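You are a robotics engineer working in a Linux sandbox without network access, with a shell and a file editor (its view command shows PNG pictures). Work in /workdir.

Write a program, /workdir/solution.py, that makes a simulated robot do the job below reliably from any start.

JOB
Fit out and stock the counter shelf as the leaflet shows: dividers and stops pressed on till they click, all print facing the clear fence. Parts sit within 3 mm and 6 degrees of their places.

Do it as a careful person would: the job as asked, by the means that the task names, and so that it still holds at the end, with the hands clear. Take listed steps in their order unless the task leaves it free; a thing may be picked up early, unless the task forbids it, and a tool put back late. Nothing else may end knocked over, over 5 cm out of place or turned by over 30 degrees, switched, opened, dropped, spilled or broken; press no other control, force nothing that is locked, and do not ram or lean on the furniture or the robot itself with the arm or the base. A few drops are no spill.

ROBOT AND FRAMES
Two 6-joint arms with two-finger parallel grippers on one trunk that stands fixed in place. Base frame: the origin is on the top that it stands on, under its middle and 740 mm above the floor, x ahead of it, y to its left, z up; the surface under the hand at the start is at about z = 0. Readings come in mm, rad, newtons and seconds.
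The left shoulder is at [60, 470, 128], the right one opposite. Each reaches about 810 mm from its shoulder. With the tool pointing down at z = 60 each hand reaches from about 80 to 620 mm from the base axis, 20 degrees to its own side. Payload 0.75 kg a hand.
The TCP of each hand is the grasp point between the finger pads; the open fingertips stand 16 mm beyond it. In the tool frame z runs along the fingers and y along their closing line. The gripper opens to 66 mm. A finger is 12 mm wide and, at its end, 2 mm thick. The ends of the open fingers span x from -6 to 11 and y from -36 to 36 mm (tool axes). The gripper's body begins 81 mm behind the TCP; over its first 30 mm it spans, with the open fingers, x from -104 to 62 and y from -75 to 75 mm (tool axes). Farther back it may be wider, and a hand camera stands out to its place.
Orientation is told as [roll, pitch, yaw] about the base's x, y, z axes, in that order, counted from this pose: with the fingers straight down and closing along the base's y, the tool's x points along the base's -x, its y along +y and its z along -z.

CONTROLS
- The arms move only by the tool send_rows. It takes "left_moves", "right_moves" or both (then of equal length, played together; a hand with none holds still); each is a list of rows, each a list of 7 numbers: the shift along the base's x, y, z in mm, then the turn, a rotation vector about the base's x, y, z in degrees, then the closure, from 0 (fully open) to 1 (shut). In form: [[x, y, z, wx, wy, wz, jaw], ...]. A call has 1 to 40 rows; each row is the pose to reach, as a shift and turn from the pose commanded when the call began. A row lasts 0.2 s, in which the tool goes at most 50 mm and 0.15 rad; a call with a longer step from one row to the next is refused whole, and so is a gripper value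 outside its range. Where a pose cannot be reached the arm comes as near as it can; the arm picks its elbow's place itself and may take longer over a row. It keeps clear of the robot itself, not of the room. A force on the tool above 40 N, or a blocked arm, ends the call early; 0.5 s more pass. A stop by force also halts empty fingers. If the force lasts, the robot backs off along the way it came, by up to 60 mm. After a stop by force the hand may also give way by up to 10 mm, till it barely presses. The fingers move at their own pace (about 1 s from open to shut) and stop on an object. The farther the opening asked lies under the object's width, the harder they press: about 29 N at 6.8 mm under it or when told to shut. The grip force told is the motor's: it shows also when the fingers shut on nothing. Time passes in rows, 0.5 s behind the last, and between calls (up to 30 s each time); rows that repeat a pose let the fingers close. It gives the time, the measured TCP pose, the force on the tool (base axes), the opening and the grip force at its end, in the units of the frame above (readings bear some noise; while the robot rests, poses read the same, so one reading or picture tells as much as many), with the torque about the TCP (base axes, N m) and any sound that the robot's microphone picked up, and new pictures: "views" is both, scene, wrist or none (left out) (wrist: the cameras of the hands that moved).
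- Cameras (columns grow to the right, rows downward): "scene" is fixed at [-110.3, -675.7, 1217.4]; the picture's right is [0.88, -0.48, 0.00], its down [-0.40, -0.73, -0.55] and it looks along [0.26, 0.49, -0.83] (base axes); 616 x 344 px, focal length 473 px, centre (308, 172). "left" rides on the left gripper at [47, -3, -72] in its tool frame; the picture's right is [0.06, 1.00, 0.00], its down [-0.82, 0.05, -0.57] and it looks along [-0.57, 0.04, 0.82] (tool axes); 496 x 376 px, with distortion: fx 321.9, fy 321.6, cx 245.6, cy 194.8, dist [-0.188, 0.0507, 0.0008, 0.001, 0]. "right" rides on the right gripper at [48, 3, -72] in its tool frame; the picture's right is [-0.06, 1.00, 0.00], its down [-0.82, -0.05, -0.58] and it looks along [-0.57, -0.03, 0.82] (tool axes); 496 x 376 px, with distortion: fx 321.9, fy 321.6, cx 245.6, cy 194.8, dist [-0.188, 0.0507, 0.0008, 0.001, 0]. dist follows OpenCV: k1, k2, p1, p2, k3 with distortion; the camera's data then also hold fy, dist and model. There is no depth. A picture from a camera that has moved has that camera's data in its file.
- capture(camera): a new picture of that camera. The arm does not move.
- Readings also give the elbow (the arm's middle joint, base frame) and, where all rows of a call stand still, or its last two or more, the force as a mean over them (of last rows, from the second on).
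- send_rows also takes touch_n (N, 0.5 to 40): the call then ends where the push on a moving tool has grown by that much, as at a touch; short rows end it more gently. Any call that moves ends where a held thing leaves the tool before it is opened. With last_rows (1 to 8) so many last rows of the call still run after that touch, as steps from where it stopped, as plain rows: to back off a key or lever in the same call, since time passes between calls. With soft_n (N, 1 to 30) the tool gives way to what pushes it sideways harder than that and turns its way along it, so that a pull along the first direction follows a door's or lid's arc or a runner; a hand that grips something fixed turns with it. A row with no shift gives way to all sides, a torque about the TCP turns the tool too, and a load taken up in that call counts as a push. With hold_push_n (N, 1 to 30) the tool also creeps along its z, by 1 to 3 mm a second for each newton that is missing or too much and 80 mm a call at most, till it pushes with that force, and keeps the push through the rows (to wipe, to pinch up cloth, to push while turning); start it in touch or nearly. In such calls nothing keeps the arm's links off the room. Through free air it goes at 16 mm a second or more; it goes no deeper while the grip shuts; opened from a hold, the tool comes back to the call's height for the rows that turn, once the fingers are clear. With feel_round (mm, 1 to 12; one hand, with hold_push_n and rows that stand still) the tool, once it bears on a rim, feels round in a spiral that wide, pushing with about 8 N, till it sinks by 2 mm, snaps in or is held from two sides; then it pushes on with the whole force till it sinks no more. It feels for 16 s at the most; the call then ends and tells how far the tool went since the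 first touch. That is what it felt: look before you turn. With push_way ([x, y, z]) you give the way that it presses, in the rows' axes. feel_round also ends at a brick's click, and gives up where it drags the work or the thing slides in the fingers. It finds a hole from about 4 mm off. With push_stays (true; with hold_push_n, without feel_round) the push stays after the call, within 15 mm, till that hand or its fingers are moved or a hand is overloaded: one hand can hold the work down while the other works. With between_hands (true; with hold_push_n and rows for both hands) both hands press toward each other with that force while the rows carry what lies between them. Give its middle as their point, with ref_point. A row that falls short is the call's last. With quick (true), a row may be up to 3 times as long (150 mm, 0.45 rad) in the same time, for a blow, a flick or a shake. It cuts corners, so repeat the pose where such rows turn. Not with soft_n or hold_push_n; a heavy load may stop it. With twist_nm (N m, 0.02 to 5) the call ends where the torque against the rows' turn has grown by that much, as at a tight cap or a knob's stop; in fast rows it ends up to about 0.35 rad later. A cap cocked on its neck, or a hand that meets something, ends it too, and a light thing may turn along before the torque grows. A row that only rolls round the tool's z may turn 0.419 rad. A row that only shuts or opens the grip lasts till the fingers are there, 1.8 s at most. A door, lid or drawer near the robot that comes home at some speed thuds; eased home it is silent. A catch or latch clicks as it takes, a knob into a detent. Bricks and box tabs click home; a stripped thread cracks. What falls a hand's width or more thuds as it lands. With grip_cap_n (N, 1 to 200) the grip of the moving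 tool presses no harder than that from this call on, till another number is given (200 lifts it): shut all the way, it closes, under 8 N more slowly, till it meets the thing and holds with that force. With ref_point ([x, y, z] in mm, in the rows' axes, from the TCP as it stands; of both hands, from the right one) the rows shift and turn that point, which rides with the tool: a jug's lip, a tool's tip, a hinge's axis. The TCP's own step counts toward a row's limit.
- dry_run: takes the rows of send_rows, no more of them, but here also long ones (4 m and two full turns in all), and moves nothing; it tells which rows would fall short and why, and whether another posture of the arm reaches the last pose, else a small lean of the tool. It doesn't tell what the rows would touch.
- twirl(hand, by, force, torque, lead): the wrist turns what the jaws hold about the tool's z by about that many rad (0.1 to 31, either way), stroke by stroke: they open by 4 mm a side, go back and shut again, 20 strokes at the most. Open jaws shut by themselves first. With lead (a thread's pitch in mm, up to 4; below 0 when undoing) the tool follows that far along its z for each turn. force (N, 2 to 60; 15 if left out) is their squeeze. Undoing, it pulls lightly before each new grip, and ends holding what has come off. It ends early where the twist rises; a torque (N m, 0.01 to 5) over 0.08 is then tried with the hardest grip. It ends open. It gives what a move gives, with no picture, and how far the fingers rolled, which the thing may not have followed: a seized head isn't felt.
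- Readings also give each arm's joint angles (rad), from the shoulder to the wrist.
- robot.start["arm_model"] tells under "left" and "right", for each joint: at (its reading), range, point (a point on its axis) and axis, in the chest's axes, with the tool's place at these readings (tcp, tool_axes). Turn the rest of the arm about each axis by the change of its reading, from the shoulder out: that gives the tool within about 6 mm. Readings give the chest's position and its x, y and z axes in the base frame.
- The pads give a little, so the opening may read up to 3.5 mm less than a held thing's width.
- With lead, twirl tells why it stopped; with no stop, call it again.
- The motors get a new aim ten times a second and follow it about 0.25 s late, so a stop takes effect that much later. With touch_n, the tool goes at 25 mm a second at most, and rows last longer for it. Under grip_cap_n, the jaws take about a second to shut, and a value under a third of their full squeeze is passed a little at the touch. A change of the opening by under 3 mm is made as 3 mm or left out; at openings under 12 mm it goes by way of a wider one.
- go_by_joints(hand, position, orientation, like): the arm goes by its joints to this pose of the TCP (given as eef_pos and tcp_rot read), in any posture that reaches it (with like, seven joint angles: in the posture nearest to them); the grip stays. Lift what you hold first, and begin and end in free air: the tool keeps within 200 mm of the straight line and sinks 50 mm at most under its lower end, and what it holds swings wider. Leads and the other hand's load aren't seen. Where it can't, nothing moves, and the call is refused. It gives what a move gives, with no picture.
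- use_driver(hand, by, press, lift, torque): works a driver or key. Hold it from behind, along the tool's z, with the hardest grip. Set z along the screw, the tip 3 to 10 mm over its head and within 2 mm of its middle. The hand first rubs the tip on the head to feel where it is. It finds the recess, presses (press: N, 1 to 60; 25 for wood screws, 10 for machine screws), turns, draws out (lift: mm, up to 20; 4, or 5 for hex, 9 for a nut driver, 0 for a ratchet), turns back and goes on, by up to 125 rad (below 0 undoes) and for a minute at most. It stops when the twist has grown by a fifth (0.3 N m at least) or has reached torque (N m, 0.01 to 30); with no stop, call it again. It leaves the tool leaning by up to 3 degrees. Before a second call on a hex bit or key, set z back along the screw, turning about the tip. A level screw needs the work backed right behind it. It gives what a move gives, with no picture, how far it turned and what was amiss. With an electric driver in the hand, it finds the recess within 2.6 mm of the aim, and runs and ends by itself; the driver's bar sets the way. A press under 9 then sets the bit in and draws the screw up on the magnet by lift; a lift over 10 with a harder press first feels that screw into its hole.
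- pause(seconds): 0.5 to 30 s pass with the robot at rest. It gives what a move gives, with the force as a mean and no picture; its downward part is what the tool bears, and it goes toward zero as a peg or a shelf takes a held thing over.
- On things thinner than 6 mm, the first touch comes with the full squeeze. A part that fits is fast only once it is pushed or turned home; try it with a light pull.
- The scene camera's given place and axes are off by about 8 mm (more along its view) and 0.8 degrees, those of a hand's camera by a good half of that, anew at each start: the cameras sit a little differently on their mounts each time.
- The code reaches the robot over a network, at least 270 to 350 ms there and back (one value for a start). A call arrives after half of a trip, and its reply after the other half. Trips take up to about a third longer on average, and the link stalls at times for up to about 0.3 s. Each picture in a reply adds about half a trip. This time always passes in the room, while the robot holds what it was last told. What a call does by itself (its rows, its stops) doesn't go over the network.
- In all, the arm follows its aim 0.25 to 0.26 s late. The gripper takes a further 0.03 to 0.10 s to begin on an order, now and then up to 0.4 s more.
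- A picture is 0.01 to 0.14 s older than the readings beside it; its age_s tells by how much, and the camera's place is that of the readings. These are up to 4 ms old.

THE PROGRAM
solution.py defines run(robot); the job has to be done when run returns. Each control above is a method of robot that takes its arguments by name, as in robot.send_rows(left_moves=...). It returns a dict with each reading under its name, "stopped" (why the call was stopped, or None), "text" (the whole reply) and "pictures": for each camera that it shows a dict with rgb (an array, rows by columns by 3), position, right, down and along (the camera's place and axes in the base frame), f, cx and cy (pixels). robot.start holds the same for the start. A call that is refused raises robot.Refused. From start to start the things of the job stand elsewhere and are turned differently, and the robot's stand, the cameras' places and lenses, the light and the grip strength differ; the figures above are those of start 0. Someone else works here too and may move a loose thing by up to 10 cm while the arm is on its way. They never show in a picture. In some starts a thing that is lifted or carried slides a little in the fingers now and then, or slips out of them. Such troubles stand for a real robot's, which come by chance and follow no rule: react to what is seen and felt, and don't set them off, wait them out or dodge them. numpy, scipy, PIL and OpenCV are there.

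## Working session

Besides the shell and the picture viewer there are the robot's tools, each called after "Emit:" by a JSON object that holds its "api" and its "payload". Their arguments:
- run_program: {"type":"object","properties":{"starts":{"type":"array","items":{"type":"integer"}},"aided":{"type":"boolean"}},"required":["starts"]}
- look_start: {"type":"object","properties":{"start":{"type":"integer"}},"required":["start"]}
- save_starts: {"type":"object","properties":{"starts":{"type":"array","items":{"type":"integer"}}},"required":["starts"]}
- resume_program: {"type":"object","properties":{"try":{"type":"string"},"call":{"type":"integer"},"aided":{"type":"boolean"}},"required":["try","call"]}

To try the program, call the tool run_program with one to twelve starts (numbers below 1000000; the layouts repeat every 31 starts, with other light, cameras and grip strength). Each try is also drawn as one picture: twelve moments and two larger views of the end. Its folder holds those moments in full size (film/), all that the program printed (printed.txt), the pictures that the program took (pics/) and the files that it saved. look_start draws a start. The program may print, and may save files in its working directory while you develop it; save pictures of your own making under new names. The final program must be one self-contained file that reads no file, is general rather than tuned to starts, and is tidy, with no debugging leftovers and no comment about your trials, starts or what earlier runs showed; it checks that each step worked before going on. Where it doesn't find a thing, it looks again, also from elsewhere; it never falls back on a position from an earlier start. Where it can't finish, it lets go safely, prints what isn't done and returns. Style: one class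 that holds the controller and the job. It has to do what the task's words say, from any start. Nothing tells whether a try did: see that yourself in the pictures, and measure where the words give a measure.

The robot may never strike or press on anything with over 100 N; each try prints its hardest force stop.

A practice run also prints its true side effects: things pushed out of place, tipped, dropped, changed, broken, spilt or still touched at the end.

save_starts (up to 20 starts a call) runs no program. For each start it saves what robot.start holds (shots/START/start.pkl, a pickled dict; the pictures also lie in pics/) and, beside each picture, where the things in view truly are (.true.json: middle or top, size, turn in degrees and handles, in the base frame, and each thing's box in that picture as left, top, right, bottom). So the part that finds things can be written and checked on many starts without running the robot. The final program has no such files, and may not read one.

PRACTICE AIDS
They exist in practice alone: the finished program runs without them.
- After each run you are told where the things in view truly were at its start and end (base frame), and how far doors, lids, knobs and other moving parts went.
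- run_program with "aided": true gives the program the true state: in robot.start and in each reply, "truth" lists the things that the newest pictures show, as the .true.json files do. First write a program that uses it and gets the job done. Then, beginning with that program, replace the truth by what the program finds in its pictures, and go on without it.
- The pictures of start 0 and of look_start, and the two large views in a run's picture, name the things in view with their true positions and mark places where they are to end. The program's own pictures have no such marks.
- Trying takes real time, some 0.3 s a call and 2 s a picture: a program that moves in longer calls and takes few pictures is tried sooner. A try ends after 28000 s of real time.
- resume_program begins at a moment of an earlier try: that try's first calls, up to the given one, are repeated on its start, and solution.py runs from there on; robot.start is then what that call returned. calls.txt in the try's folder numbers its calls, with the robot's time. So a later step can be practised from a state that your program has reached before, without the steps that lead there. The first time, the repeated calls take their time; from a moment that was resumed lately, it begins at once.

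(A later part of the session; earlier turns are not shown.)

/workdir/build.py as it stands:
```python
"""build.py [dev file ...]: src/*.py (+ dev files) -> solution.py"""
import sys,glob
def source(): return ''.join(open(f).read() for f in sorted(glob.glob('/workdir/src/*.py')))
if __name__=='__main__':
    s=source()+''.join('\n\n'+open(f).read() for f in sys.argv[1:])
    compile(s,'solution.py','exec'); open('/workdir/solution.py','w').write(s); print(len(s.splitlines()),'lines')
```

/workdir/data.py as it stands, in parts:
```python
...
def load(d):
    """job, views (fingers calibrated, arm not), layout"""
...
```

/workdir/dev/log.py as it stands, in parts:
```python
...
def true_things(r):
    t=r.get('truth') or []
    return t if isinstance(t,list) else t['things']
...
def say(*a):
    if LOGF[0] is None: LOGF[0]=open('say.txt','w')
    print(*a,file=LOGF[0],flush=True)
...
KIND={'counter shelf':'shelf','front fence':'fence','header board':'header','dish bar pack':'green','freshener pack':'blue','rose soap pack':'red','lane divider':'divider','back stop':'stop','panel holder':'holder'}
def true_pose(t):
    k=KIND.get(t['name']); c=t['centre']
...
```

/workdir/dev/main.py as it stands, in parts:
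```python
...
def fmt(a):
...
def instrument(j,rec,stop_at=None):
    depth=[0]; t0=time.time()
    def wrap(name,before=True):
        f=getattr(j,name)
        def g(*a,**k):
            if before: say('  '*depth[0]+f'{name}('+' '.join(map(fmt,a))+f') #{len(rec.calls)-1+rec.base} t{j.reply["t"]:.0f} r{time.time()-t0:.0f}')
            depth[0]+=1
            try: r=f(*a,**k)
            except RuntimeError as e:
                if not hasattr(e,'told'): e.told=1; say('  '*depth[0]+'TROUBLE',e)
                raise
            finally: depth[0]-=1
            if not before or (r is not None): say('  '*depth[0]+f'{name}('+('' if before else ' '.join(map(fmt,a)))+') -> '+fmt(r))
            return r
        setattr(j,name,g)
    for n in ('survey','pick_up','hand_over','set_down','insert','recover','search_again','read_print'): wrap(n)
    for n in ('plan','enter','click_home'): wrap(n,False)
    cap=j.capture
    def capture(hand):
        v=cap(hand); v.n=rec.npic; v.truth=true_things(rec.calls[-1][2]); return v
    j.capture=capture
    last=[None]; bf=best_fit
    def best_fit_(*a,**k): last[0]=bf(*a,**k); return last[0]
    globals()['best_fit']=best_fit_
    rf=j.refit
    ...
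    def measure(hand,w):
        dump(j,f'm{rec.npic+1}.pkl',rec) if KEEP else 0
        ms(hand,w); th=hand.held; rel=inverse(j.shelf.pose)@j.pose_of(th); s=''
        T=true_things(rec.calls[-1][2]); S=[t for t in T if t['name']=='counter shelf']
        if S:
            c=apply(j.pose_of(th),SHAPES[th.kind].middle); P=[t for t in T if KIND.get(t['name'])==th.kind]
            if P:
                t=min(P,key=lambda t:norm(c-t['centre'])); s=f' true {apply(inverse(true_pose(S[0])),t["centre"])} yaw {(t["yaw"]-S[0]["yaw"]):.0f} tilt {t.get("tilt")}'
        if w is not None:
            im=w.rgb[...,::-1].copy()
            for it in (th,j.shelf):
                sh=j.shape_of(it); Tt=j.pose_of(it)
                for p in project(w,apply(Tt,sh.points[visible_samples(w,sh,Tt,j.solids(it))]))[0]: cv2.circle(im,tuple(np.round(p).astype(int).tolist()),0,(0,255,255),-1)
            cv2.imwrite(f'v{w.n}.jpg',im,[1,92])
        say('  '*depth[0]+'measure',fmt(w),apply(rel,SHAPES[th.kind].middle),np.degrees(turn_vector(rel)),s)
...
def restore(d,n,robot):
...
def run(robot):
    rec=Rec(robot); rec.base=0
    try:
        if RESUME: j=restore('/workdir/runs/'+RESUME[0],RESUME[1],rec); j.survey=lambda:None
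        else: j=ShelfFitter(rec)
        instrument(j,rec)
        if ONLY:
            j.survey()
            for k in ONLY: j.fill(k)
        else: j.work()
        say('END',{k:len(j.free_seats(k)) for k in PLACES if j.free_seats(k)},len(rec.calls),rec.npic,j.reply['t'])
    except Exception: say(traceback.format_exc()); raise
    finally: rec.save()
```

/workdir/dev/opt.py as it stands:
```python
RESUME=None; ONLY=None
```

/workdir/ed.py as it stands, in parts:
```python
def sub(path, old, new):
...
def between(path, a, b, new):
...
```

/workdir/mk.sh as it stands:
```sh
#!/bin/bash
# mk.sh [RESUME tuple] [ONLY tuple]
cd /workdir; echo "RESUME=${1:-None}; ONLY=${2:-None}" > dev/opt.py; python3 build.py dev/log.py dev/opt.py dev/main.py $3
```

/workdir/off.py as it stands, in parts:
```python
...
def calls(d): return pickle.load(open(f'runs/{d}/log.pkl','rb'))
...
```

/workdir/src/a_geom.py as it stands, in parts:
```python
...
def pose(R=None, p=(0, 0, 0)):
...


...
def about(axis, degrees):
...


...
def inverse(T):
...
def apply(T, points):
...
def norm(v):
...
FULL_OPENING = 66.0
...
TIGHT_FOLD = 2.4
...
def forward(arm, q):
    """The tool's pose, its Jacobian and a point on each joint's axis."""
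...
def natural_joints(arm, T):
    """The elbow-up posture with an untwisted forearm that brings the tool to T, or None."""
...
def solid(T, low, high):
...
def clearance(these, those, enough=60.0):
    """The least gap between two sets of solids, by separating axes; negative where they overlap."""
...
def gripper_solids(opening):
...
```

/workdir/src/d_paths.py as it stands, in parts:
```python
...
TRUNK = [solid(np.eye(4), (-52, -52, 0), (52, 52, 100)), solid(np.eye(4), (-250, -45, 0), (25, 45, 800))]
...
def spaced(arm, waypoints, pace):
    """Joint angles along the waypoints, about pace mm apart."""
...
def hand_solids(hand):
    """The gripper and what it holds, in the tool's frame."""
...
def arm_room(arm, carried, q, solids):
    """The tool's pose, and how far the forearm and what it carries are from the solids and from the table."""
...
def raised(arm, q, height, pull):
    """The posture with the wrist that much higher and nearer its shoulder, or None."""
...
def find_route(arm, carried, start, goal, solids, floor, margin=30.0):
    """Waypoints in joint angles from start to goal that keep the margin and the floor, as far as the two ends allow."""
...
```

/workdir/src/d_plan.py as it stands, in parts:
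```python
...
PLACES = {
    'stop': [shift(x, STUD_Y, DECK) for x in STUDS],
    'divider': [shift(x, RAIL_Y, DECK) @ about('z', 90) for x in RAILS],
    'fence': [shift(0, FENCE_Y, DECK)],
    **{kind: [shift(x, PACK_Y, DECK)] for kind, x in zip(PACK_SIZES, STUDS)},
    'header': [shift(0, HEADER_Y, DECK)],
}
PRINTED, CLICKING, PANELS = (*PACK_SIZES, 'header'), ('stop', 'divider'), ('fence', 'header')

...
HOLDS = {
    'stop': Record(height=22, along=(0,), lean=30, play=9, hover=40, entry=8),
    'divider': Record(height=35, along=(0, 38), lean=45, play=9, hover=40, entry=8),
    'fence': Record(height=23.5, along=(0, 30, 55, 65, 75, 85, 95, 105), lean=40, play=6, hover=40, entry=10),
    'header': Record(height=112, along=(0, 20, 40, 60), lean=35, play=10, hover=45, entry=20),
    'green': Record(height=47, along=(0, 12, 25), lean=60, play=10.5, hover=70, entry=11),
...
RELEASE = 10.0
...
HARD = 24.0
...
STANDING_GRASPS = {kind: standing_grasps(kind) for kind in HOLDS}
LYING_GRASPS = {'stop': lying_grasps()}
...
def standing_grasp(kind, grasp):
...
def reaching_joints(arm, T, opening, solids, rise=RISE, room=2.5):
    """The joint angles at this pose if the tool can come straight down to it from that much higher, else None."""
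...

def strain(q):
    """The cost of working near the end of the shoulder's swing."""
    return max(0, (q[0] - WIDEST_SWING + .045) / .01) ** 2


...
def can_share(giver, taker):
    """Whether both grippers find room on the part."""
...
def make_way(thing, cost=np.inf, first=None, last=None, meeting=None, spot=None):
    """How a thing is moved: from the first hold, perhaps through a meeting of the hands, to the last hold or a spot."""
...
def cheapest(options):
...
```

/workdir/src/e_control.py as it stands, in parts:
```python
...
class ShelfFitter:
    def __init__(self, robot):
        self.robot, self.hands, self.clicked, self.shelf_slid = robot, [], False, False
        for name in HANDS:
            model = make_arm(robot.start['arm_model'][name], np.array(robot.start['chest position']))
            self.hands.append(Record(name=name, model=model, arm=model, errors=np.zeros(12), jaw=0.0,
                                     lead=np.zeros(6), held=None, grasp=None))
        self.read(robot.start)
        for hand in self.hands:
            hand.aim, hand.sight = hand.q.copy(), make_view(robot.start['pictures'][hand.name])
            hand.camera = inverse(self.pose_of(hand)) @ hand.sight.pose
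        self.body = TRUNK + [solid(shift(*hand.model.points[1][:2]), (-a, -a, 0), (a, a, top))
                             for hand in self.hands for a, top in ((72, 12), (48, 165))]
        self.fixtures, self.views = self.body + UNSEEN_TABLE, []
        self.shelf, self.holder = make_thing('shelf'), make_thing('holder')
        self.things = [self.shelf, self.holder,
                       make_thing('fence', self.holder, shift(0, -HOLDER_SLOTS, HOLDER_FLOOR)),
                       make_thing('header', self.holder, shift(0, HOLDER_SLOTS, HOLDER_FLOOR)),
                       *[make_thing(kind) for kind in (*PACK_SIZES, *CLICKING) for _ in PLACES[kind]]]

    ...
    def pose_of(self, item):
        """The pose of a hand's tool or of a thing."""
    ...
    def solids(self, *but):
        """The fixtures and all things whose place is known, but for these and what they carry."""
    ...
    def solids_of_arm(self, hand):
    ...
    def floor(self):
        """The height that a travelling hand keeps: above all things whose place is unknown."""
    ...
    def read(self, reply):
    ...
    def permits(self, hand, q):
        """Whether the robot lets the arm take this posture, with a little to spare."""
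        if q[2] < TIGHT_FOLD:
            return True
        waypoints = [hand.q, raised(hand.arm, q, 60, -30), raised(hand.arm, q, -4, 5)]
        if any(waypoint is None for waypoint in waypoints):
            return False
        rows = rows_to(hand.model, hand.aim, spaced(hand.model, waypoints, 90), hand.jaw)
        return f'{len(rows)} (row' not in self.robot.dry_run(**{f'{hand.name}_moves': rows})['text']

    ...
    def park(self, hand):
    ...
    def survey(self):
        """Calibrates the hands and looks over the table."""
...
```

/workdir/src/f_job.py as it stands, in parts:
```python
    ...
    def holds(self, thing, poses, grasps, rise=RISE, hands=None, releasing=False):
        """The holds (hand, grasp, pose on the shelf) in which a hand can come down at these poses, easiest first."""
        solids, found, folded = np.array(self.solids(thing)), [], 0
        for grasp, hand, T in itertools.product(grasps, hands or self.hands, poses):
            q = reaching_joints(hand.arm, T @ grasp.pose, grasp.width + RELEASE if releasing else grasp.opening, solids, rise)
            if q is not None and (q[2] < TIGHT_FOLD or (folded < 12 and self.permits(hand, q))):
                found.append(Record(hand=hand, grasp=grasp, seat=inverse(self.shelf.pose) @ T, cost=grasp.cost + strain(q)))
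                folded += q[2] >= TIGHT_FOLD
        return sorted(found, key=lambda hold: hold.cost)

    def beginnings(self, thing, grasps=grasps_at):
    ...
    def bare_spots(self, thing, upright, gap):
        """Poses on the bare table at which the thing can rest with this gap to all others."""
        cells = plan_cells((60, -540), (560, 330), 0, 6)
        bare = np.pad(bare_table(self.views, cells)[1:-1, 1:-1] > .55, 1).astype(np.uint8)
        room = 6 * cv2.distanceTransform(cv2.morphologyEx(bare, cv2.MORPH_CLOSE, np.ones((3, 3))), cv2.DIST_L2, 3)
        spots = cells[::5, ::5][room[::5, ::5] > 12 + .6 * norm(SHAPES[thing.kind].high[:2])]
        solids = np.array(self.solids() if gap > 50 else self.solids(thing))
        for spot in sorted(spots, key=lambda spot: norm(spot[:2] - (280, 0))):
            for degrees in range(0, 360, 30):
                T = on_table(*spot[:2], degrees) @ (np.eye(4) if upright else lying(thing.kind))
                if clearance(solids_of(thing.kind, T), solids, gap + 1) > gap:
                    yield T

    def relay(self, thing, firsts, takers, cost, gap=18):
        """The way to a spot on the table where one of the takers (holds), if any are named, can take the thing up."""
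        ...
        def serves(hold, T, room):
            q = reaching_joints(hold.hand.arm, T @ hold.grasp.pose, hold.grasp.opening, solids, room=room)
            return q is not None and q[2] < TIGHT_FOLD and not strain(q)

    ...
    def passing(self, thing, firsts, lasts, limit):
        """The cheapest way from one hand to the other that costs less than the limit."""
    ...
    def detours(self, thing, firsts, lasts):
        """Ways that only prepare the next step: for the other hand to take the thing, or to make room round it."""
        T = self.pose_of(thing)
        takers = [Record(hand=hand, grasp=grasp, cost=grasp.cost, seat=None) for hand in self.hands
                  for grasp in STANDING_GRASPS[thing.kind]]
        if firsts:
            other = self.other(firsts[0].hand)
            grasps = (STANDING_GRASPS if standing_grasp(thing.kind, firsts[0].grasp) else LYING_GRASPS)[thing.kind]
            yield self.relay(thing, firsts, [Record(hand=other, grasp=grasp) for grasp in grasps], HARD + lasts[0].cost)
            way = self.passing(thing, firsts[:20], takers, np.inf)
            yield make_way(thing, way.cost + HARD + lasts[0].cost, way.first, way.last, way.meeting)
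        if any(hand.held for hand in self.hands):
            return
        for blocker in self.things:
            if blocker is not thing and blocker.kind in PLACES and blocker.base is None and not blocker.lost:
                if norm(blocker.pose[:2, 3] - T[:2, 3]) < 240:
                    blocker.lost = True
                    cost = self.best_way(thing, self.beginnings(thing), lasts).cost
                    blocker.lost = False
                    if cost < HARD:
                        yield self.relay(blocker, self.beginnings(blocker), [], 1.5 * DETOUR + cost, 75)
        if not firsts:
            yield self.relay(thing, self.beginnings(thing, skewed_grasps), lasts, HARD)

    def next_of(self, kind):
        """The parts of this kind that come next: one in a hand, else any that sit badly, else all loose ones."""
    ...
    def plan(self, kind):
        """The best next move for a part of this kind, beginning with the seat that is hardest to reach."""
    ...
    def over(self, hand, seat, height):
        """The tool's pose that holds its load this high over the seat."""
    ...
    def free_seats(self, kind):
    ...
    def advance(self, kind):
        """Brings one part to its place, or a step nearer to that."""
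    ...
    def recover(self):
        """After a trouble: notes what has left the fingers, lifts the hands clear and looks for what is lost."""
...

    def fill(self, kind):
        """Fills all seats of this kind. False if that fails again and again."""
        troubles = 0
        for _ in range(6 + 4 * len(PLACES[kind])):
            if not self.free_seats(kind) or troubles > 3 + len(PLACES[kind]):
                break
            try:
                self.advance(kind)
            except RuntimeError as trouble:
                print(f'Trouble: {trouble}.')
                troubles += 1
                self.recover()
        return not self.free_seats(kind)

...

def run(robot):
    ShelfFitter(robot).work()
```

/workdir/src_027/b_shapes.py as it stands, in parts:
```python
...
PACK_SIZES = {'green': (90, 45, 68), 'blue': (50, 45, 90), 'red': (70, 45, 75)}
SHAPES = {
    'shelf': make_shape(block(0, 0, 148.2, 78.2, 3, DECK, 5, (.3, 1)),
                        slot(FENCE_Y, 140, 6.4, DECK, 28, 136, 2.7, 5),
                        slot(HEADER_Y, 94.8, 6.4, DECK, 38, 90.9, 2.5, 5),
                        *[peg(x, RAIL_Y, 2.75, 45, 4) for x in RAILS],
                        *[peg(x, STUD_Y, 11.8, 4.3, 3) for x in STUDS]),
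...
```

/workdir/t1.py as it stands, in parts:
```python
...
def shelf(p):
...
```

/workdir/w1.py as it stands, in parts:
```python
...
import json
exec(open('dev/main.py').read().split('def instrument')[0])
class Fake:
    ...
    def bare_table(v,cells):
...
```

View /workdir/v/m.png

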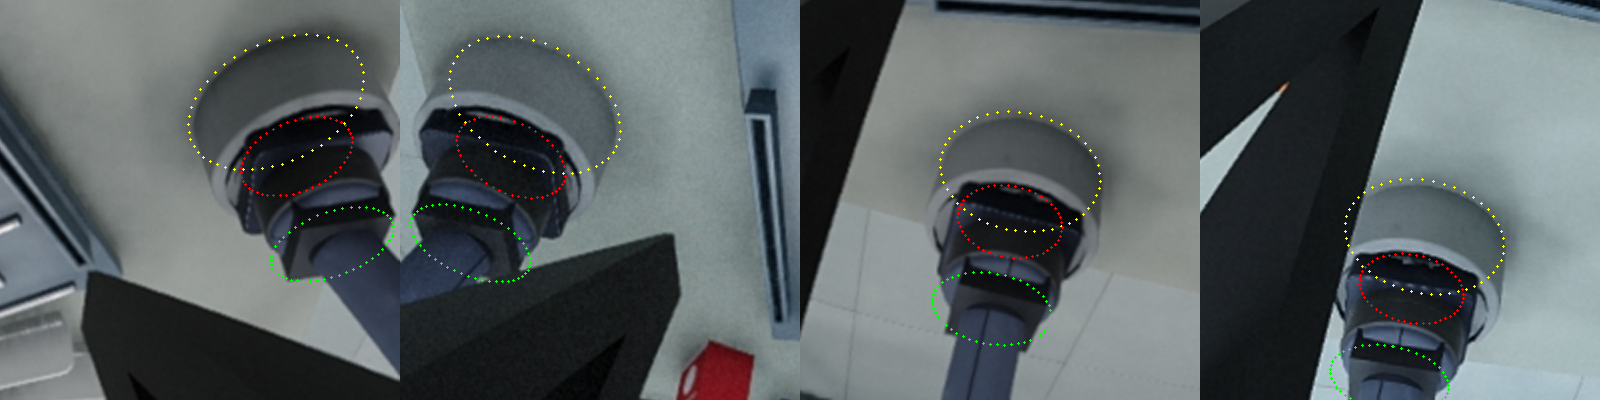

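```bash
cd /workdir && python3 - <<'E'
from ed import *
between('src/d_paths.py',"TRUNK = ","UNSEEN_TABLE",'''TRUNK = [solid(np.eye(4), (-250, -36, 0), (24, 36, 800)),
         *[solid(about('z', degrees), (-r, -.42 * r, 0), (r, .42 * r, top))
           for r, top in ((51, 48), (38, 115)) for degrees in (0, 45, 90, 135)]]
''')
sub('src/d_plan.py','''def strain(q):''','''def cramped(arm, q):
    """Whether the gripper comes so near the robot's body that the robot may refuse the posture."""
    return q[2] > TIGHT_FOLD or clearance(forward(arm, q)[0] @ gripper_solids(FULL_OPENING), TRUNK) < 20


def strain(q):''')
sub('src/e_control.py',"        if q[2] < TIGHT_FOLD:\n            return True\n","")
sub('src/e_control.py',"raised(hand.arm, q, -4, 5)]","raised(hand.arm, q, -3, 3)]")
between('src/f_job.py',"        solids, found, folded","        return sorted(found",'''        solids, found, tight = np.array(self.solids(thing)), [], 0
        for grasp, hand, T in itertools.product(grasps, hands or self.hands, poses):
            q = reaching_joints(hand.arm, T @ grasp.pose, grasp.width + RELEASE if releasing else grasp.opening, solids, rise)
            if q is not None and (not cramped(hand.arm, q) or (tight < 16 and self.permits(hand, q))):
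                found.append(Record(hand=hand, grasp=grasp, seat=inverse(self.shelf.pose) @ T, cost=grasp.cost + strain(q)))
                tight += cramped(hand.arm, q)
''')
sub('src/f_job.py',"return q is not None and q[2] < TIGHT_FOLD and not strain(q)","return q is not None and not cramped(hold.hand.arm, q) and not strain(q)")
between('src/f_job.py',"        takers = [Record(hand=hand, grasp=grasp, cost","        if any(hand.held for hand in self.hands):\n            return\n",'''        if firsts:
            other = self.other(firsts[0].hand)
            takers = [Record(hand=other, grasp=grasp, cost=grasp.cost, seat=None) for grasp in
                      (STANDING_GRASPS if standing_grasp(thing.kind, firsts[0].grasp) else LYING_GRASPS)[thing.kind]]
            yield self.relay(thing, firsts, takers, HARD + lasts[0].cost)
            backs = [last for last in lasts if last.hand is not other][:60]
            way = self.passing(thing, firsts[:120], [t for t in takers if any(can_share(t, last) for last in backs)], np.inf)
            yield make_way(thing, way.cost + HARD + lasts[0].cost, way.first, way.last, way.meeting)
''')
sub('src/f_job.py',"        room = 6 * cv2.distanceTransform(cv2.morphologyEx(bare, cv2.MORPH_CLOSE, np.ones((3, 3))), cv2.DIST_L2, 3)","        room = 6 * cv2.distanceTransform(np.pad(bare, 1), cv2.DIST_L2, 3)[1:-1, 1:-1]")
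sub('src/f_job.py',"        bare = np.pad(bare_table(self.views, cells)[1:-1, 1:-1] > .55, 1).astype(np.uint8)","        bare = cv2.morphologyEx(np.uint8(bare_table(self.views, cells) > .55), cv2.MORPH_CLOSE, np.ones((3, 3)))")
between('src/f_job.py',"    def fill(","def run(",'''    def missing(self, kinds):
        return [kind for kind in kinds if self.free_seats(kind)]

    def pick_cost(self, kind):
        return cheapest(hold for thing in self.next_of(kind) if thing.kind == kind for hold in self.beginnings(thing)).cost

    def fill(self, kinds):
        """Carries out one step of the leaflet. False if that fails again and again."""
        seats, troubles = sum(len(PLACES[kind]) for kind in kinds), 0
        for _ in range(10 + 5 * seats):
            missing = self.missing(kinds)
            if not missing or troubles > 4 + seats:
                break
            try:
                self.advance(min(missing, key=self.pick_cost) if missing[1:] else missing[0])
            except (RuntimeError, self.robot.Refused) as trouble:
                print(f'Trouble: {trouble}.')
                troubles += 1
                self.recover()
        return not self.missing(kinds)

    def work(self):
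        self.survey()
        all(self.fill(kinds) for kinds in STEPS)
        for hand in self.hands:
            self.park(hand)


''')
sub('src/d_plan.py',"PRINTED, CLICKING, PANELS =","STEPS = [('stop',), ('divider',), ('fence',), tuple(PACK_SIZES), ('header',)]\nPRINTED, CLICKING, PANELS =")
sub('dev/main.py',"for k in ONLY: j.fill(k)","for k in ONLY: j.fill((k,))")
sub('dev/main.py',"'set_down','insert'","'set_down','slide_shelf','insert'")
sub('dev/main.py',"('plan','enter','click_home')","('plan','enter','push_home','sits_right','register')")
sub('dev/main.py',"            if not before or (r is not None): say('  '*depth[0]+f'{name}('+('' if before else ' '.join(map(fmt,a)))+') -> '+fmt(r))",
"""            x=''
            if name=='register': x=f' {last[0].score:.2f}/{last[0].count}'
            if name=='sits_right': x=f' {(inverse(j.shelf.pose)@j.pose_of(a[0])-a[1])[:3,3]} '+truth_of(a[0])
            if not before or (r is not None): say('  '*depth[0]+f'{name}('+('' if before else ' '.join(map(fmt,a)))+') -> '+fmt(r)+x)""")
sub('dev/main.py',"    depth=[0]; t0=time.time()\n","""    depth=[0]; t0=time.time()
    def truth_of(th):
        T=true_things(rec.calls[-1][2]); S=[t for t in T if t['name']=='counter shelf']; P=[t for t in T if KIND.get(t['name'])==th.kind]
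        if not S or not P: return ''
        c=apply(j.pose_of(th),SHAPES[th.kind].middle); t=min(P,key=lambda t:norm(c-t['centre']))
        return f'true {apply(inverse(true_pose(S[0])),t["centre"])} yaw {(t["yaw"]-S[0]["yaw"]+180)%360-180:.0f} tilt {t.get("tilt")}'
""")
between('dev/main.py',"        T=true_things(rec.calls[-1][2]); S=[t for t in T if t['name']=='counter shelf']\n","        if w is not None:\n            im=","        s=truth_of(th)\n")
E
python3 w1.py 12 24 8 30
```

```text
12 |st lH19 lSLIDE6 lH9 lS21blue lH9 |di lS8 r0 l0 l0 l0 |fe r11 |gr r0 |bl l0 |re r4 |he rPASS51 lH14 (28s)
24 |st lH8 lH8 rH8 |di lS8 r0 l0 lS8 r0 l0 |fe r11 |gr lS66skew l0 |bl r0 |re r0 |he r0 (36s)
8 |st lH8 rH9 lH9 |di lS8 r0 l1 lS8 r0 l0 |fe lH15 |gr rS34skew l0 |bl r0 |re r0 |he r0 (36s)
30 |st lH10 lH8 lH9 |di lS11 r4 l0 l0 l0 |fe rS27green rH15 |gr rS8 l0 |bl rS8 l0 |re rS9 l2 |he r0 (38s)
```

```bash
cd /workdir && ./mk.sh && cat > dig.sh <<'E'
#!/bin/bash
# dig.sh RUN : digest
for d in /workdir/runs/$1*; do echo "## $(basename $d): $(grep -E '^plan' $d/say.txt | sed -E 's/plan\(([a-z]{2})[a-z]*\) -> way\(([0-9]+)\.[0-9] (.).*(meet|spot).*/\1:\3\2\4/; s/plan\(([a-z]{2})[a-z]*\) -> way\(([0-9]+)\.[0-9] (.).*/\1:\3\2/; s/meet/H/; s/spot/S/' | tr '\n' ' ')"
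grep -E "TROUBLE|FAILED|END|Error|-> False|send .* False|sits_right" $d/say.txt | sed 's/^ *//; s/  */ /g' | cut -c1-150 | uniq | head -${2:-25}; done
E
chmod +x dig.sh
```

```text
2025 lines
```

Emit:
{"api": "run_program", "payload": {"starts": [1,2,3,5], "aided": true}}

```text
start 1: the program ran to its end; ended at 582 s after 434 calls; force stops 0; side effects: ln stop2 is still touched; picture: runs/031_start1/film.png
truly, at the start (base frame, mm): counter shelf middle [289.0, -5.0, 19.0], turned 87.0 degrees; front fence middle [460.0, -142.0, 25.0], turned -89.0 degrees; header board middle [508.0, -142.0, 76.0], turned -89.0 degrees; dish bar pack middle [43.0, -153.0, 34.0], turned 173.0 degrees; freshener pack middle [310.0, -240.0, 45.0], turned -66.0 degrees; rose soap pack middle [153.0, -308.0, 38.0], turned 97.0 degrees; lane divider middle [362.0, 202.0, 28.0], turned -106.0 degrees; lane divider middle [284.0, 254.0, 28.0], turned -93.0 degrees; lane divider middle [295.0, 305.0, 28.0], turned -94.0 degrees; lane divider middle [289.0, 360.0, 28.0], turned -104.0 degrees; back stop middle [112.0, 105.0, 6.0], turned -43.0 degrees; back stop middle [490.0, 306.0, 6.0], turned -57.0 degrees; back stop middle [195.0, 440.0, 6.0], turned -44.0 degrees; figure four tile middle [325.0, 517.0, 35.0], turned -90.0 degrees; figure three tile middle [395.0, 493.0, 35.0], turned -90.0 degrees; figure five tile middle [325.0, 565.0, 35.0], turned -90.0 degrees
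truly, at the end (base frame, mm): counter shelf middle [289.0, -5.0, 19.0], turned 87.0 degrees; front fence middle [460.0, -142.0, 25.0], turned -89.0 degrees; header board middle [508.0, -142.0, 76.0], turned -89.0 degrees; dish bar pack middle [43.0, -153.0, 34.0], turned 173.0 degrees; freshener pack middle [310.0, -240.0, 45.0], turned -66.0 degrees; rose soap pack middle [153.0, -308.0, 38.0], turned 97.0 degrees; lane divider middle [362.0, 202.0, 28.0], turned -106.0 degrees; lane divider middle [284.0, 254.0, 28.0], turned -93.0 degrees; lane divider middle [295.0, 305.0, 28.0], turned -94.0 degrees; lane divider middle [289.0, 360.0, 28.0], turned -104.0 degrees; back stop middle [293.0, 84.0, 39.0], turned 87.0 degrees; back stop middle [348.0, 517.0, 300.0], turned 87.0 degrees; figure four tile middle [325.0, 517.0, 35.0], turned -90.0 degrees; figure five tile middle [325.0, 565.0, 35.0], turned -90.0 degrees; figure three tile middle [395.0, 493.0, 35.0], turned -90.0 degrees; figure one tile middle [395.0, 541.0, 35.0], turned -90.0 degrees
Trouble: no path to where the hands meet.
Trouble: no path to where the hands meet.
Trouble: no path to where the hands meet.
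Trouble: no path to where the hands meet.
Trouble: no path to where the hands meet.
Trouble: no path to where the hands meet.
Trouble: no path to where the hands meet.
Trouble: no path to where the hands meet.

start 2: the program ran to its end; ended at 1939 s after 1440 calls; force stops 0; side effects: none; picture: runs/031_start2/film.png
truly, at the start (base frame, mm): counter shelf middle [141.0, -244.0, 19.0], turned 126.0 degrees; front fence middle [410.0, -440.0, 25.0], turned -90.0 degrees; header board middle [458.0, -440.0, 76.0], turned -90.0 degrees; dish bar pack middle [564.0, -466.0, 34.0], turned 36.0 degrees; freshener pack middle [288.0, -473.0, 45.0], turned 51.0 degrees; rose soap pack middle [194.0, -598.0, 38.0], turned 4.0 degrees; lane divider middle [193.0, -34.0, 28.0], turned -89.0 degrees; lane divider middle [249.0, 5.0, 28.0], turned -97.0 degrees; lane divider middle [286.0, 47.0, 28.0], turned -96.0 degrees; lane divider middle [269.0, 123.0, 28.0], turned -107.0 degrees; back stop middle [334.0, -54.0, 6.0], turned -159.0 degrees; back stop middle [410.0, -229.0, 6.0], turned 75.0 degrees; back stop middle [426.0, -133.0, 6.0], turned 108.0 degrees; figure seven tile middle [345.0, 387.0, 35.0], turned -90.0 degrees; figure nine tile middle [345.0, 339.0, 35.0], turned -90.0 degrees; offer sign leaflet middle [604.0, 510.0, 133.0], turned -90.0 degrees
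truly, at the end (base frame, mm): counter shelf middle [141.0, -244.0, 19.0], turned 126.0 degrees; front fence middle [193.0, -207.0, 35.0], turned -54.0 degrees; header board middle [87.0, -282.0, 86.0], turned 126.0 degrees; dish bar pack middle [213.0, -289.0, 52.0], turned 126.0 degrees; freshener pack middle [162.0, -216.0, 63.0], turned 125.0 degrees; rose soap pack middle [116.0, -153.0, 56.0], turned 126.0 degrees; lane divider middle [115.0, -208.0, 46.0], turned -54.0 degrees; lane divider middle [63.0, -136.0, 46.0], turned -54.0 degrees; lane divider middle [219.0, -352.0, 46.0], turned 126.0 degrees; lane divider middle [155.0, -264.0, 46.0], turned 126.0 degrees; back stop middle [89.0, -172.0, 39.0], turned -55.0 degrees; back stop middle [186.0, -308.0, 39.0], turned -54.0 degrees; sign foot middle [255.0, 570.0, 20.0], turned -90.0 degrees; panel holder middle [433.0, -440.0, 13.0], turned -90.0 degrees; offer sign leaflet middle [604.0, 510.0, 133.0], turned -90.0 degrees; top bar middle [435.0, 355.0, 13.0], turned -90.0 degrees
Trouble: no path to the place of the green.
Trouble: no path to the place of the green.
Trouble: no path to the place of the green.
Trouble: the header does not go home.
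Trouble: the header does not go home.

start 3: the program ran to its end; ended at 1184 s after 786 calls; force stops 0; side effects: ln soap is still touched; picture: runs/031_start3/film.png
truly, at the start (base frame, mm): counter shelf middle [215.0, -2.0, 19.0], turned 106.0 degrees; front fence middle [463.0, -203.0, 25.0], turned -91.0 degrees; header board middle [511.0, -204.0, 76.0], turned -91.0 degrees; dish bar pack middle [350.0, -260.0, 34.0], turned -67.0 degrees; freshener pack middle [232.0, -332.0, 45.0], turned 79.0 degrees; rose soap pack middle [144.0, -255.0, 38.0], turned -106.0 degrees; lane divider middle [201.0, 193.0, 28.0], turned -79.0 degrees; lane divider middle [352.0, 216.0, 28.0], turned -110.0 degrees; lane divider middle [172.0, 242.0, 28.0], turned -98.0 degrees; lane divider middle [232.0, 335.0, 28.0], turned -77.0 degrees; back stop middle [442.0, 329.0, 6.0], turned -147.0 degrees; back stop middle [420.0, 90.0, 6.0], turned 14.0 degrees; back stop middle [405.0, -67.0, 6.0], turned -159.0 degrees; panel holder middle [487.0, -203.0, 13.0], turned -91.0 degrees; counter shelf leaflet middle [648.0, 137.0, 133.0], turned -89.0 degrees; figure three tile middle [395.0, 493.0, 35.0], turned -90.0 degrees
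truly, at the end (base frame, mm): counter shelf middle [215.0, -2.0, 19.0], turned 106.0 degrees; front fence middle [277.0, 15.0, 35.0], turned -74.0 degrees; header board middle [510.0, -202.0, 76.0], turned -92.0 degrees; dish bar pack middle [268.0, -70.0, 52.0], turned 106.0 degrees; freshener pack middle [245.0, 16.0, 63.0], turned 105.0 degrees; rose soap pack middle [328.0, -518.0, 292.0], turned 180.0 degrees; lane divider middle [251.0, -130.0, 46.0], turned 106.0 degrees; lane divider middle [179.0, 126.0, 46.0], turned -74.0 degrees; lane divider middle [203.0, 41.0, 46.0], turned -74.0 degrees; lane divider middle [222.0, -25.0, 46.0], turned 106.0 degrees; back stop middle [236.0, -78.0, 39.0], turned 107.0 degrees; back stop middle [212.0, 7.0, 39.0], turned 106.0 degrees; back stop middle [190.0, 83.0, 39.0], turned -75.0 degrees; figure four tile middle [325.0, 517.0, 35.0], turned -90.0 degrees; figure five tile middle [325.0, 565.0, 35.0], turned -90.0 degrees; figure one tile middle [395.0, 541.0, 35.0], turned -90.0 degrees
Trouble: no path to the place of the red.
Trouble: no path to the place of the red.
Trouble: no path to the place of the red.
Trouble: no path to the place of the red.
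Trouble: no path to the place of the red.
Trouble: no path to the place of the red.
Trouble: no path to the place of the red.
Trouble: no path to the place of the red.

start 5: the program ran to its end; ended at 2080 s after 1045 calls; force stops 0; side effects: ln soap is still touched; picture: runs/031_start5/film.png
truly, at the start (base frame, mm): counter shelf middle [217.0, -178.0, 19.0], turned -144.0 degrees; front fence middle [428.0, -311.0, 25.0], turned -92.0 degrees; header board middle [476.0, -313.0, 76.0], turned -92.0 degrees; dish bar pack middle [341.0, -405.0, 34.0], turned 71.0 degrees; freshener pack middle [201.0, -405.0, 45.0], turned 14.0 degrees; rose soap pack middle [337.0, -614.0, 38.0], turned -142.0 degrees; lane divider middle [294.0, 8.0, 28.0], turned -88.0 degrees; lane divider middle [286.0, 48.0, 28.0], turned -96.0 degrees; lane divider middle [282.0, 102.0, 28.0], turned -92.0 degrees; lane divider middle [228.0, 145.0, 28.0], turned -104.0 degrees; back stop middle [426.0, 180.0, 6.0], turned -30.0 degrees; back stop middle [437.0, -95.0, 6.0], turned 40.0 degrees; back stop middle [423.0, 78.0, 6.0], turned -90.0 degrees; figure three tile middle [395.0, 293.0, 35.0], turned -90.0 degrees; figure four tile middle [325.0, 317.0, 35.0], turned -90.0 degrees; panel holder middle [452.0, -312.0, 13.0], turned -92.0 degrees
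truly, at the end (base frame, mm): counter shelf middle [217.0, -178.0, 19.0], turned -144.0 degrees; front fence middle [179.0, -126.0, 35.0], turned 36.0 degrees; header board middle [474.0, -310.0, 76.0], turned -92.0 degrees; dish bar pack middle [261.0, -103.0, 52.0], turned -143.0 degrees; freshener pack middle [201.0, -405.0, 45.0], turned 14.0 degrees; rose soap pack middle [325.0, -520.0, 299.0], turned -1.0 degrees; lane divider middle [110.0, -256.0, 46.0], turned 36.0 degrees; lane divider middle [181.0, -204.0, 46.0], turned 36.0 degrees; lane divider middle [237.0, -163.0, 46.0], turned 36.0 degrees; lane divider middle [324.0, -99.0, 46.0], turned 36.0 degrees; back stop middle [146.0, -231.0, 39.0], turned -144.0 degrees; back stop middle [209.0, -184.0, 39.0], turned -144.0 degrees; back stop middle [281.0, -132.0, 39.0], turned -144.0 degrees; figure seven tile middle [395.0, 437.0, 35.0], turned -90.0 degrees; rupee tile middle [325.0, 413.0, 35.0], turned -90.0 degrees; sign foot middle [305.0, 620.0, 20.0], turned -90.0 degrees
Trouble: the shelf is not where it was.
Trouble: the shelf was not found.
Trouble: the shelf was not found.
Trouble: the shelf was not found.
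Trouble: the shelf was not found.
Trouble: the shelf was not found.
Trouble: the shelf was not found.
Trouble: the shelf was not found.
```

```bash
cd /workdir; ./dig.sh 031
```

```text
## 031_start1: st:l8H st:l9H st:l14H st:l8H st:l8H st:l8H st:l8H st:l8H st:l8H st:l8H 
enter(right [89 1 18] view64) -> False
TROUBLE no path to where the hands meet
END {'stop': 1, 'divider': 4, 'fence': 1, 'green': 1, 'blue': 1, 'red': 1, 'header': 1} 435 69 581.6
## 031_start2: st:l9H st:r24S st:l8H st:r24S st:l8H di:r12 di:r0 di:r0 di:l8S di:r0 fe:r10 gr:r0 gr:r0 gr:r0 gr:r0 bl:r0 re:r0 he:r0 he:r4 he:r6 
enter(right [10 1 18] view74) -> False
refit divider v87r 0.31/251 [-1.6 -1. -2.6] [-3.8 5.3 0.1] FAILED
enter(right [-133 0 18] view86) -> False
refit divider v92r 0.33/63 [ 0.1 0.1 -2.4] [ 0.6 -0.8 0.3] FAILED
enter(right [-24 0 18] view101) -> False
sits_right(fence [ 0 -64 18] ) -> True [0.1 0.3 0.4] true [ -0.6 -63.8 35. ] yaw -180 tilt 0
TROUBLE no path to the place of the green
send right False stopped in row 16 (right hand): the held thing left the tool; the commanded pose is now the measured one thud [ 0.5 -0.4 -0.6] #881
TROUBLE no path to the place of the green
sits_right(green [-79 -33 18] ) -> True [-0.4 0.1 0.5] true [-78.7 -31.8 52. ] yaw 0 tilt 0
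refit blue v130r 0.30/118 [-0.6 0.7 -0.7] [1.5 1.1 0.8] FAILED
sits_right(blue [ 10 -33 18] ) -> True [-0.2 -0.6 0.5] true [ 10.3 -33.4 63. ] yaw -1 tilt 0
sits_right(red [ 89 -33 18] ) -> True [-0.9 -0.8 0.3] true [ 88.3 -33.3 56. ] yaw 0 tilt 0
enter(right [ 0 67 18] view147) -> False
enter(right [ 0 67 18] view149) -> False
enter(right [ 0 67 18] view151) -> False
enter(right [ 0 67 18] view153) -> False
enter(right [ 0 67 18] view155) -> False
enter(right [ 0 67 18] view157) -> False
TROUBLE the header does not go home
enter(right [ 0 67 18] view161) -> False
enter(right [ 0 67 18] view163) -> False
enter(right [ 0 67 18] view165) -> False
enter(right [ 0 67 18] view167) -> False
enter(right [ 0 67 18] view169) -> False
## 031_start3: st:r8H st:l8H st:l8H di:l0 di:l8S di:r0 di:l0 di:l0 fe:r10 gr:r0 bl:r0 re:r0 re:r0 re:r0 re:r0 re:r0 re:r0 re:r0 re:r0 
sits_right(fence [ 0 -64 18] ) -> True [-0.2 -0.2 0.2] true [ -0.7 -64.3 35. ] yaw -180 tilt 0
sits_right(green [-79 -33 18] ) -> True [-0.7 0.7 0.5] true [-80. -32.2 52. ] yaw 0 tilt 0
sits_right(blue [ 10 -33 18] ) -> True [-0.9 -1. 0.4] true [ 9. -33.8 63. ] yaw -1 tilt 0
TROUBLE no path to the place of the red
END {'red': 1, 'header': 1} 787 125 1184.3
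## 031_start5: st:l8H st:l8H st:l10H di:r0 di:r0 di:l8S di:r0 di:l3 fe:r10 gr:r0 re:r0 
sits_right(fence [ 0 -64 18] ) -> True [-0.6 0.1 0.1] true [ 0.2 -64.4 35. ] yaw -180 tilt 0
sits_right(green [-79 -33 18] ) -> True [-0.7 -0.5 0.4] true [-79.7 -34.8 52. ] yaw 1 tilt 0
refit shelf v112r 0.90/10 [-0.4 0.5 -1.1] [ 0. -0.1 0.3] FAILED
TROUBLE the shelf is not where it was
TROUBLE the shelf was not found
END {'blue': 1, 'red': 1, 'header': 1} 1046 320 2080.2
```

```bash
cd /workdir && grep -A3 "== red" runs/031_start3/say.txt | head -12 | cut -c1-150; grep -A7 "== stop" runs/031_start1/say.txt | sed -n 9,34p | cut -c1-150;  grep -A7 "== green" runs/031_start2/say.txt | head -40| cut -c1-150
```

```text
== red #753
  read_print(red) #753 t1132 r520
    refit red v123r 0.83/149 [2.  0.1 1. ] [ 0.3 -0.4  0. ] 
plan(red) -> way(0.9 rightg(x0 c0.4) > rightg(x0 c0.4))
--
== red #784
plan(red) -> way(0.4 rightg(x0 c0.4) > rightg(x0 c0.4))
insert(right [ 89 -33  18]) #784 t1171 r535
  TROUBLE no path to the place of the red
--
== red #785
plan(red) -> way(0.4 rightg(x0 c0.4) > rightg(x0 c0.4))
--
== stop #217
plan(stop) -> way(9.4 leftg(x0 c1.0) > rightg(x0 c0.4) meet[298  14 185])
pick_up(left stop g(x0 c1.0)) #288 t375 r196
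  refit stop v58l 0.85/108 [0.3 0.2 0.4] [-1.   1.1 -0.1] 
  refit stop v59l 0.90/92 [-0.   0.2  0.4] [-0.   0.2  0. ] 
hand_over(left g(x0 c0.4) [298  14 185]) #300 t428 r204
  refit stop v60l 0.80/70 [ 0.2 -0.3  0.4] [-0.8 -0.1  0. ] 
  refit stop v61r 0.73/151 [ 1.2 -5.7  0.1] [3.1 0.6 0.8] 
--
== stop #353
plan(stop) -> way(14.4 leftg(x0 c6.4) > rightg(x0 c0.0) meet[300  74 236])
pick_up(left stop g(x0 c6.4)) #421 t524 r260
  refit stop v68l 0.81/91 [-0.   1.2 -0.4] [-0.   0.4 -0. ] 
  refit stop v69l 0.81/110 [0.5 0.6 0.5] [0.2 0.1 0.1] 
hand_over(left g(x0 c0.0) [300  74 236]) #431 t567 r266
  TROUBLE no path to where the hands meet
recover() #431 t567 r266
== stop #432
plan(stop) -> way(8.0 leftg(x0 c6.4) > rightg(x0 c0.0) meet[300  74 236])
hand_over(left g(x0 c0.0) [300  74 236]) #432 t569 r268
  TROUBLE no path to where the hands meet
recover() #432 t569 r268
== stop #433
plan(stop) -> way(8.0 leftg(x0 c6.4) > rightg(x0 c0.0) meet[300  74 236])
hand_over(left g(x0 c0.0) [300  74 236]) #433 t572 r270
== green #833
  read_print(green) #833 t1143 r514
    refit green v112r 0.88/131 [ 1.5 -0.6  1.5] [ 0.1  0.4 -0. ] 
plan(green) -> way(0.0 rightg(x0 c0.0) > rightg(x0 c0.0))
pick_up(right green g(x0 c0.0)) #848 t1169 r521
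  refit green v113r 0.96/67 [-0.5  0.2  1.2] [ 0.2 -0.2  0.2] 
  refit green v114r 0.95/69 [-0.2  0.1 -0.5] [ 0.   0.1 -0.1] 
insert(right [-79 -33  18]) #856 t1190 r527
--
== green #857
plan(green) -> way(0.0 rightg(x0 c0.0) > rightg(x0 c0.0))
insert(right [-79 -33  18]) #868 t1192 r532
  TROUBLE no path to the place of the green
recover() #868 t1192 r532
== green #869
plan(green) -> way(0.0 rightg(x0 c0.0) > rightg(x0 c0.0))
insert(right [-79 -33  18]) #880 t1199 r536
  send right False stopped in row 16 (right hand): the held thing left the tool; the commanded pose is now the measured one thud [ 0.5 -0.4 -0.6]  #88
  TROUBLE no path to the place of the green
recover() #881 t1208 r538
  search_again(green False) #881 t1208 r538
    refit green v118r 0.89/204 [-1.3  1.2  0.1] [ 0.1  0.3 -0.2] 
== green #923
  read_print(green) #923 t1236 r554
    refit green v119r 0.86/166 [ 1.2 -1.3 -0.1] [-0.3 -0.2  0.2] 
plan(green) -> way(0.0 rightg(x0 c0.0) > rightg(x0 c0.0))
pick_up(right green g(x0 c0.0)) #936 t1252 r559
  refit green v120r 0.97/68 [-0.5 -0.1  0.7] [ 0.1 -0.1  0.1] 
  refit green v121r 0.98/68 [-0.2  0.2  0. ] [ 0.1 -0.1  0.1] 
insert(right [-79 -33  18]) #945 t1273 r564
```

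```bash
cd /workdir && cat >> off.py <<'E'
class Dry:
    Refused=KeyError
    def dry_run(s,**k): return {'text':'ok'}
def at(d,n):
    j=restore('runs/'+d,n,None); j.robot=Dry(); return j
E
cat > w5.py <<'E'
exec(open('off.py').read())
np.set_printoptions(precision=2)
for d,n,k in (('031_start1',433,'stop'),('031_start3',785,'red'),('031_start2',857,'green')):
    j=at(d,n); h=[h for h in j.hands if h.held][0]; w=j.plan(k)
    goal=w.meeting@inverse(h.held.pose) if w.meeting is not None else j.over(h,w.last.seat,HOLDS[k].hover)
    q=natural_joints(h.arm,goal); print(d,'q',h.q,'goal',q,goal[:3,3],'floor',j.floor())
    so=np.array(j.solids(h)+j.solids_of_arm(j.other(h)))
    if q is not None:
        for x in (h.q,q): r=arm_room(h.arm,hand_solids(h),x,so); print('  gap',r.gap,'h',r.height,r.pose[:3,3])
        print('  route',find_route(h.arm,hand_solids(h),h.q,q,so,j.floor()))
        print('  line',[(round(r.gap),round(r.height)) for r in [arm_room(h.arm,hand_solids(h),x,so) for x in spaced(h.arm,[h.q,q],50)]])
E
python3 w5.py
```

```text
031_start1 q [-0.26 -0.29  2.3   0.28  1.67 -2.62] goal None [298.72  80.16 245.74] floor 88.0
031_start3 q [ 1.21 -0.28  2.01  0.    1.59 -0.07] goal [1.24 0.79 0.59 0.12 1.62 2.56] [222.27  84.8  158.27] floor 88.0
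  gap 60.0 h 119.16467550335413 [ 145.95 -247.64  188.64]
  gap 14.993439918345093 h 88.82294086898915 [222.27  84.77 158.26]
  route None
  line [(60, 124), (60, 128), (60, 131), (60, 134), (60, 135), (60, 136), (55, 136), (39, 136), (35, 134), (31, 132), (26, 129), (21, 125), (15, 120), (9, 115), (3, 109), (-4, 103), (3, 96), (15, 89)]
031_start2 q [-0.    0.58  1.03  0.01  1.59  2.52] goal [ 0.79 -0.37  2.2   0.03  1.34  1.74] [ 224.79 -293.43  152.13] floor 88.0
  gap 36.98193081889052 h 66.54960049264932 [ 569.62 -466.04  131.71]
  gap 15.000070778201533 h 88.01845350791687 [ 224.79 -293.43  152.13]
  route None
  line [(7, 78), (-15, 89), (-12, 97), (-23, 104), (14, 108), (37, 110), (56, 110), (44, 108), (32, 104), (24, 97), (15, 88)]
```

```bash
cd /workdir && grep -A42 "== header" runs/031_start2/say.txt | sed -n '6,36p' | cut -c1-150; echo ...; tail -16 runs/031_start2/say.txt | cut -c1-150; python3 - <<'E'
import pickle
C=pickle.load(open('/workdir/runs/031_start2/log.pkl','rb'))
for i in (880,881,882):
    n,k,r=C[i]; print(i,n,r.get('right_eef_pos'),r.get('right_opening'),r.get('t'))
for n,k,r in C[882:925]:
    t=r.get('truth') or []; t=t if isinstance(t,list) else t['things']
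    for x in t:
        if 'dish' in x['name']: print(x['centre'],x['yaw'],x.get('tilt'))
E
```

```text
  refit holder v144r 0.73/262 [1.2 1.5 0.4] [-0.2 -0.9  0.2] 
  refit holder v145r 0.68/244 [ 0.  -0.9  0.4] [-0.1  0.1 -0. ] 
insert(right [ 0 67 18]) #1161 t1519 r665
  refit shelf v146r 0.71/590 [ 0.5 -0.  -0.2] [ 0.1  0.2 -0.2] 
  refit header v146r 0.73/38 [ 0.2 -0.3  0.3] [-0.4 -0.4  0.1] 
  measure None [ -2.6  68.3 142.7] [2.  1.1 0. ] true [ -3.6  68.2 140. ] yaw 0 tilt 2
  glide 1 [-0.6  0.3 28.5] yaw 0.09 F [1.1 1.2 0.9]
    refit shelf v148r 0.71/569 [-0.3  0.2  0.3] [0.1 0.1 0.3] 
    register(view147) -> True 0.64/1115
    refit header v148r 0.80/207 [ 1.9 -1.6 -2.8] [ 0.4 -0.4 -0.2] 
    measure view147 [ -3.   66.4 110.2] [-0.6  0.3 -0.5] true [ -2.  67. 111.] yaw 0 tilt 0
    glide 1 [-1.3  1.1 20.1] yaw 0.06 F [-1.2 -2.6  3. ]
    settle 6 [-0.1 -0.3 22.9] yaw 0.04 F [ 0.4 -0.3  1.4]
    glide 1 [-0.8 -2.3 19.1] yaw 0.23 F [ 1.7 -4.7 14.8]
    press (7, 0) [-0.4 -1.4 19.1] yaw 0.12 F [ 0.7 -2.7 15. ]
    press (7, 2) [-0.2 -0.5 19. ] yaw 0.03 F [ 1.1 -2.  15.6]
    press (7, 3.5) [-0.2 -0.7 18.9] yaw 0.02 F [ 1.8 -2.5 15.3]
  enter(right [ 0 67 18] view147) -> False
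  glide 1 [-3.   6.  20.4] yaw 0.59 F [ 0.4 -0.4 -2.8]
    refit shelf v150r 0.71/556 [-0.4 -0.  -0.2] [ 0.1 -0.1  0.2] 
    register(view149) -> True 0.65/1108
    refit header v150r 0.72/206 [ 0.1  0.3 -0.5] [ 0.4 -0.  -0.1] 
    measure view149 [ -2.1  70.7 105.9] [0.5 0.3 0.2] true [ -0.7  72.2 107. ] yaw 1 tilt 1
    glide 1 [-1.1  2.  20.1] yaw -0.05 F [-1.8 -2.7 -2.2]
    settle 5 [ 0.5  0.3 23.4] yaw 0.23 F [-0.1 -0.2  0.3]
    glide 1 [ 1.6 -1.5 19.7] yaw -0.01 F [0.8 2.4 3.7]
    press (7, 0) [-0.4 -0.5 19.5] yaw 0.06 F [-0.8  0.6  0. ]
    press (7, 2) [-1.7  0.6 19.4] yaw -0.04 F [ 0.1 -0.6  2.2]
    press (7, 3.5) [-1.8  0.  19.3] yaw -0.04 F [-0.6  1.3  2.5]
  enter(right [ 0 67 18] view149) -> False
  glide 1 [-2.1  2.8 21.5] yaw -0.14 F [ 0.1 -2.  -1.2]
...
  glide 0 [-10.5   5.1  16.9] yaw -0.09 F [0.1 0.4 1. ]
    refit shelf v178r 0.73/506 [-0.1  0.3  0.3] [-0.1 -0.2  0.1] 
    register(view177) -> True 0.64/1148
    refit header v178r 0.76/200 [ 0.8  0.1 -0.4] [-0.2 -1.1 -0.1] 
    measure view177 [ -9.3  69.6 102. ] [-0.5  2.2 -0.3] true [ -7.2  68.3 103. ] yaw 0 tilt 2
    glide 1 [-3.4  3.  17.5] yaw -0.27 F [ 0.1 -1.4 -3.1]
    settle 8 [ 1.1 -0.4 23.8] yaw 0.08 F [-0.2 -0.2 -1.5]
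    glide 1 [ 0.5 -0.5 15.3] yaw 0.06 F [-0.9  0.7  1.3]
  enter(right [ 0 67 18] view177) -> True
    glide 1 [ 1.2 -0.4  0.4] yaw 0.13 F [ 1.3 -2.9  8.4]
  push_home(right [ 0 67 18]) -> True
    register(view179) -> True 0.64/1144
    register(view180) -> True 0.67/668
    refit header v179l 0.81/243 [ 1.1  0.3 -1.1] [ 0.2 -0.1 -0.2] 
  sits_right(header [ 0 67 18] ) -> True [-0.3 -1.3 -1.1] true [ 1. 66. 86.] yaw 0 tilt 0
END {} 1441 180 1939.1
880 dry_run None None None
881 send_rows [278.7, -298.1, 208.3] 0.0 1208.0
882 send_rows [321.5, -515.2, 328.8] 0.0 1211.3
[332.0, -297.0, 34.0] 97.0 0
[332.0, -297.0, 34.0] 97.0 0
[332.0, -297.0, 34.0] 97.0 0
[332.0, -297.0, 34.0] 97.0 0
[332.0, -297.0, 34.0] 97.0 0
[332.0, -297.0, 34.0] 97.0 0
[332.0, -297.0, 34.0] 97.0 0
[332.0, -297.0, 34.0] 97.0 0
[332.0, -297.0, 34.0] 97.0 0
[332.0, -297.0, 34.0] 97.0 0
[332.0, -297.0, 34.0] 97.0 0
[332.0, -297.0, 34.0] 97.0 0
[332.0, -297.0, 34.0] 97.0 0
[332.0, -297.0, 34.0] 97.0 0
[332.0, -297.0, 34.0] 97.0 0
[332.0, -297.0, 34.0] 97.0 0
[332.0, -297.0, 34.0] 97.0 0
[332.0, -297.0, 34.0] 97.0 0
[332.0, -297.0, 34.0] 97.0 0
[332.0, -297.0, 34.0] 97.0 0
[332.0, -297.0, 34.0] 97.0 0
[332.0, -297.0, 34.0] 97.0 0
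[332.0, -297.0, 34.0] 97.0 0
[332.0, -297.0, 34.0] 97.0 0
[332.0, -297.0, 34.0] 97.0 0
[332.0, -297.0, 34.0] 97.0 0
[332.0, -297.0, 34.0] 97.0 0
[332.0, -297.0, 34.0] 97.0 0
[332.0, -297.0, 34.0] 97.0 0
[332.0, -297.0, 34.0] 97.0 0
[332.0, -297.0, 34.0] 97.0 0
[332.0, -297.0, 34.0] 97.0 0
[332.0, -297.0, 34.0] 97.0 0
[332.0, -297.0, 34.0] 97.0 0
[332.0, -297.0, 34.0] 97.0 0
[332.0, -297.0, 34.0] 97.0 0
[332.0, -297.0, 34.0] 97.0 0
[332.0, -297.0, 34.0] 97.0 0
[332.0, -297.0, 34.0] 97.0 0
[332.0, -297.0, 34.0] 97.0 0
[332.0, -297.0, 34.0] 97.0 0
[332.0, -297.0, 34.0] 97.0 0
[332.0, -297.0, 34.0] 97.0 0
```

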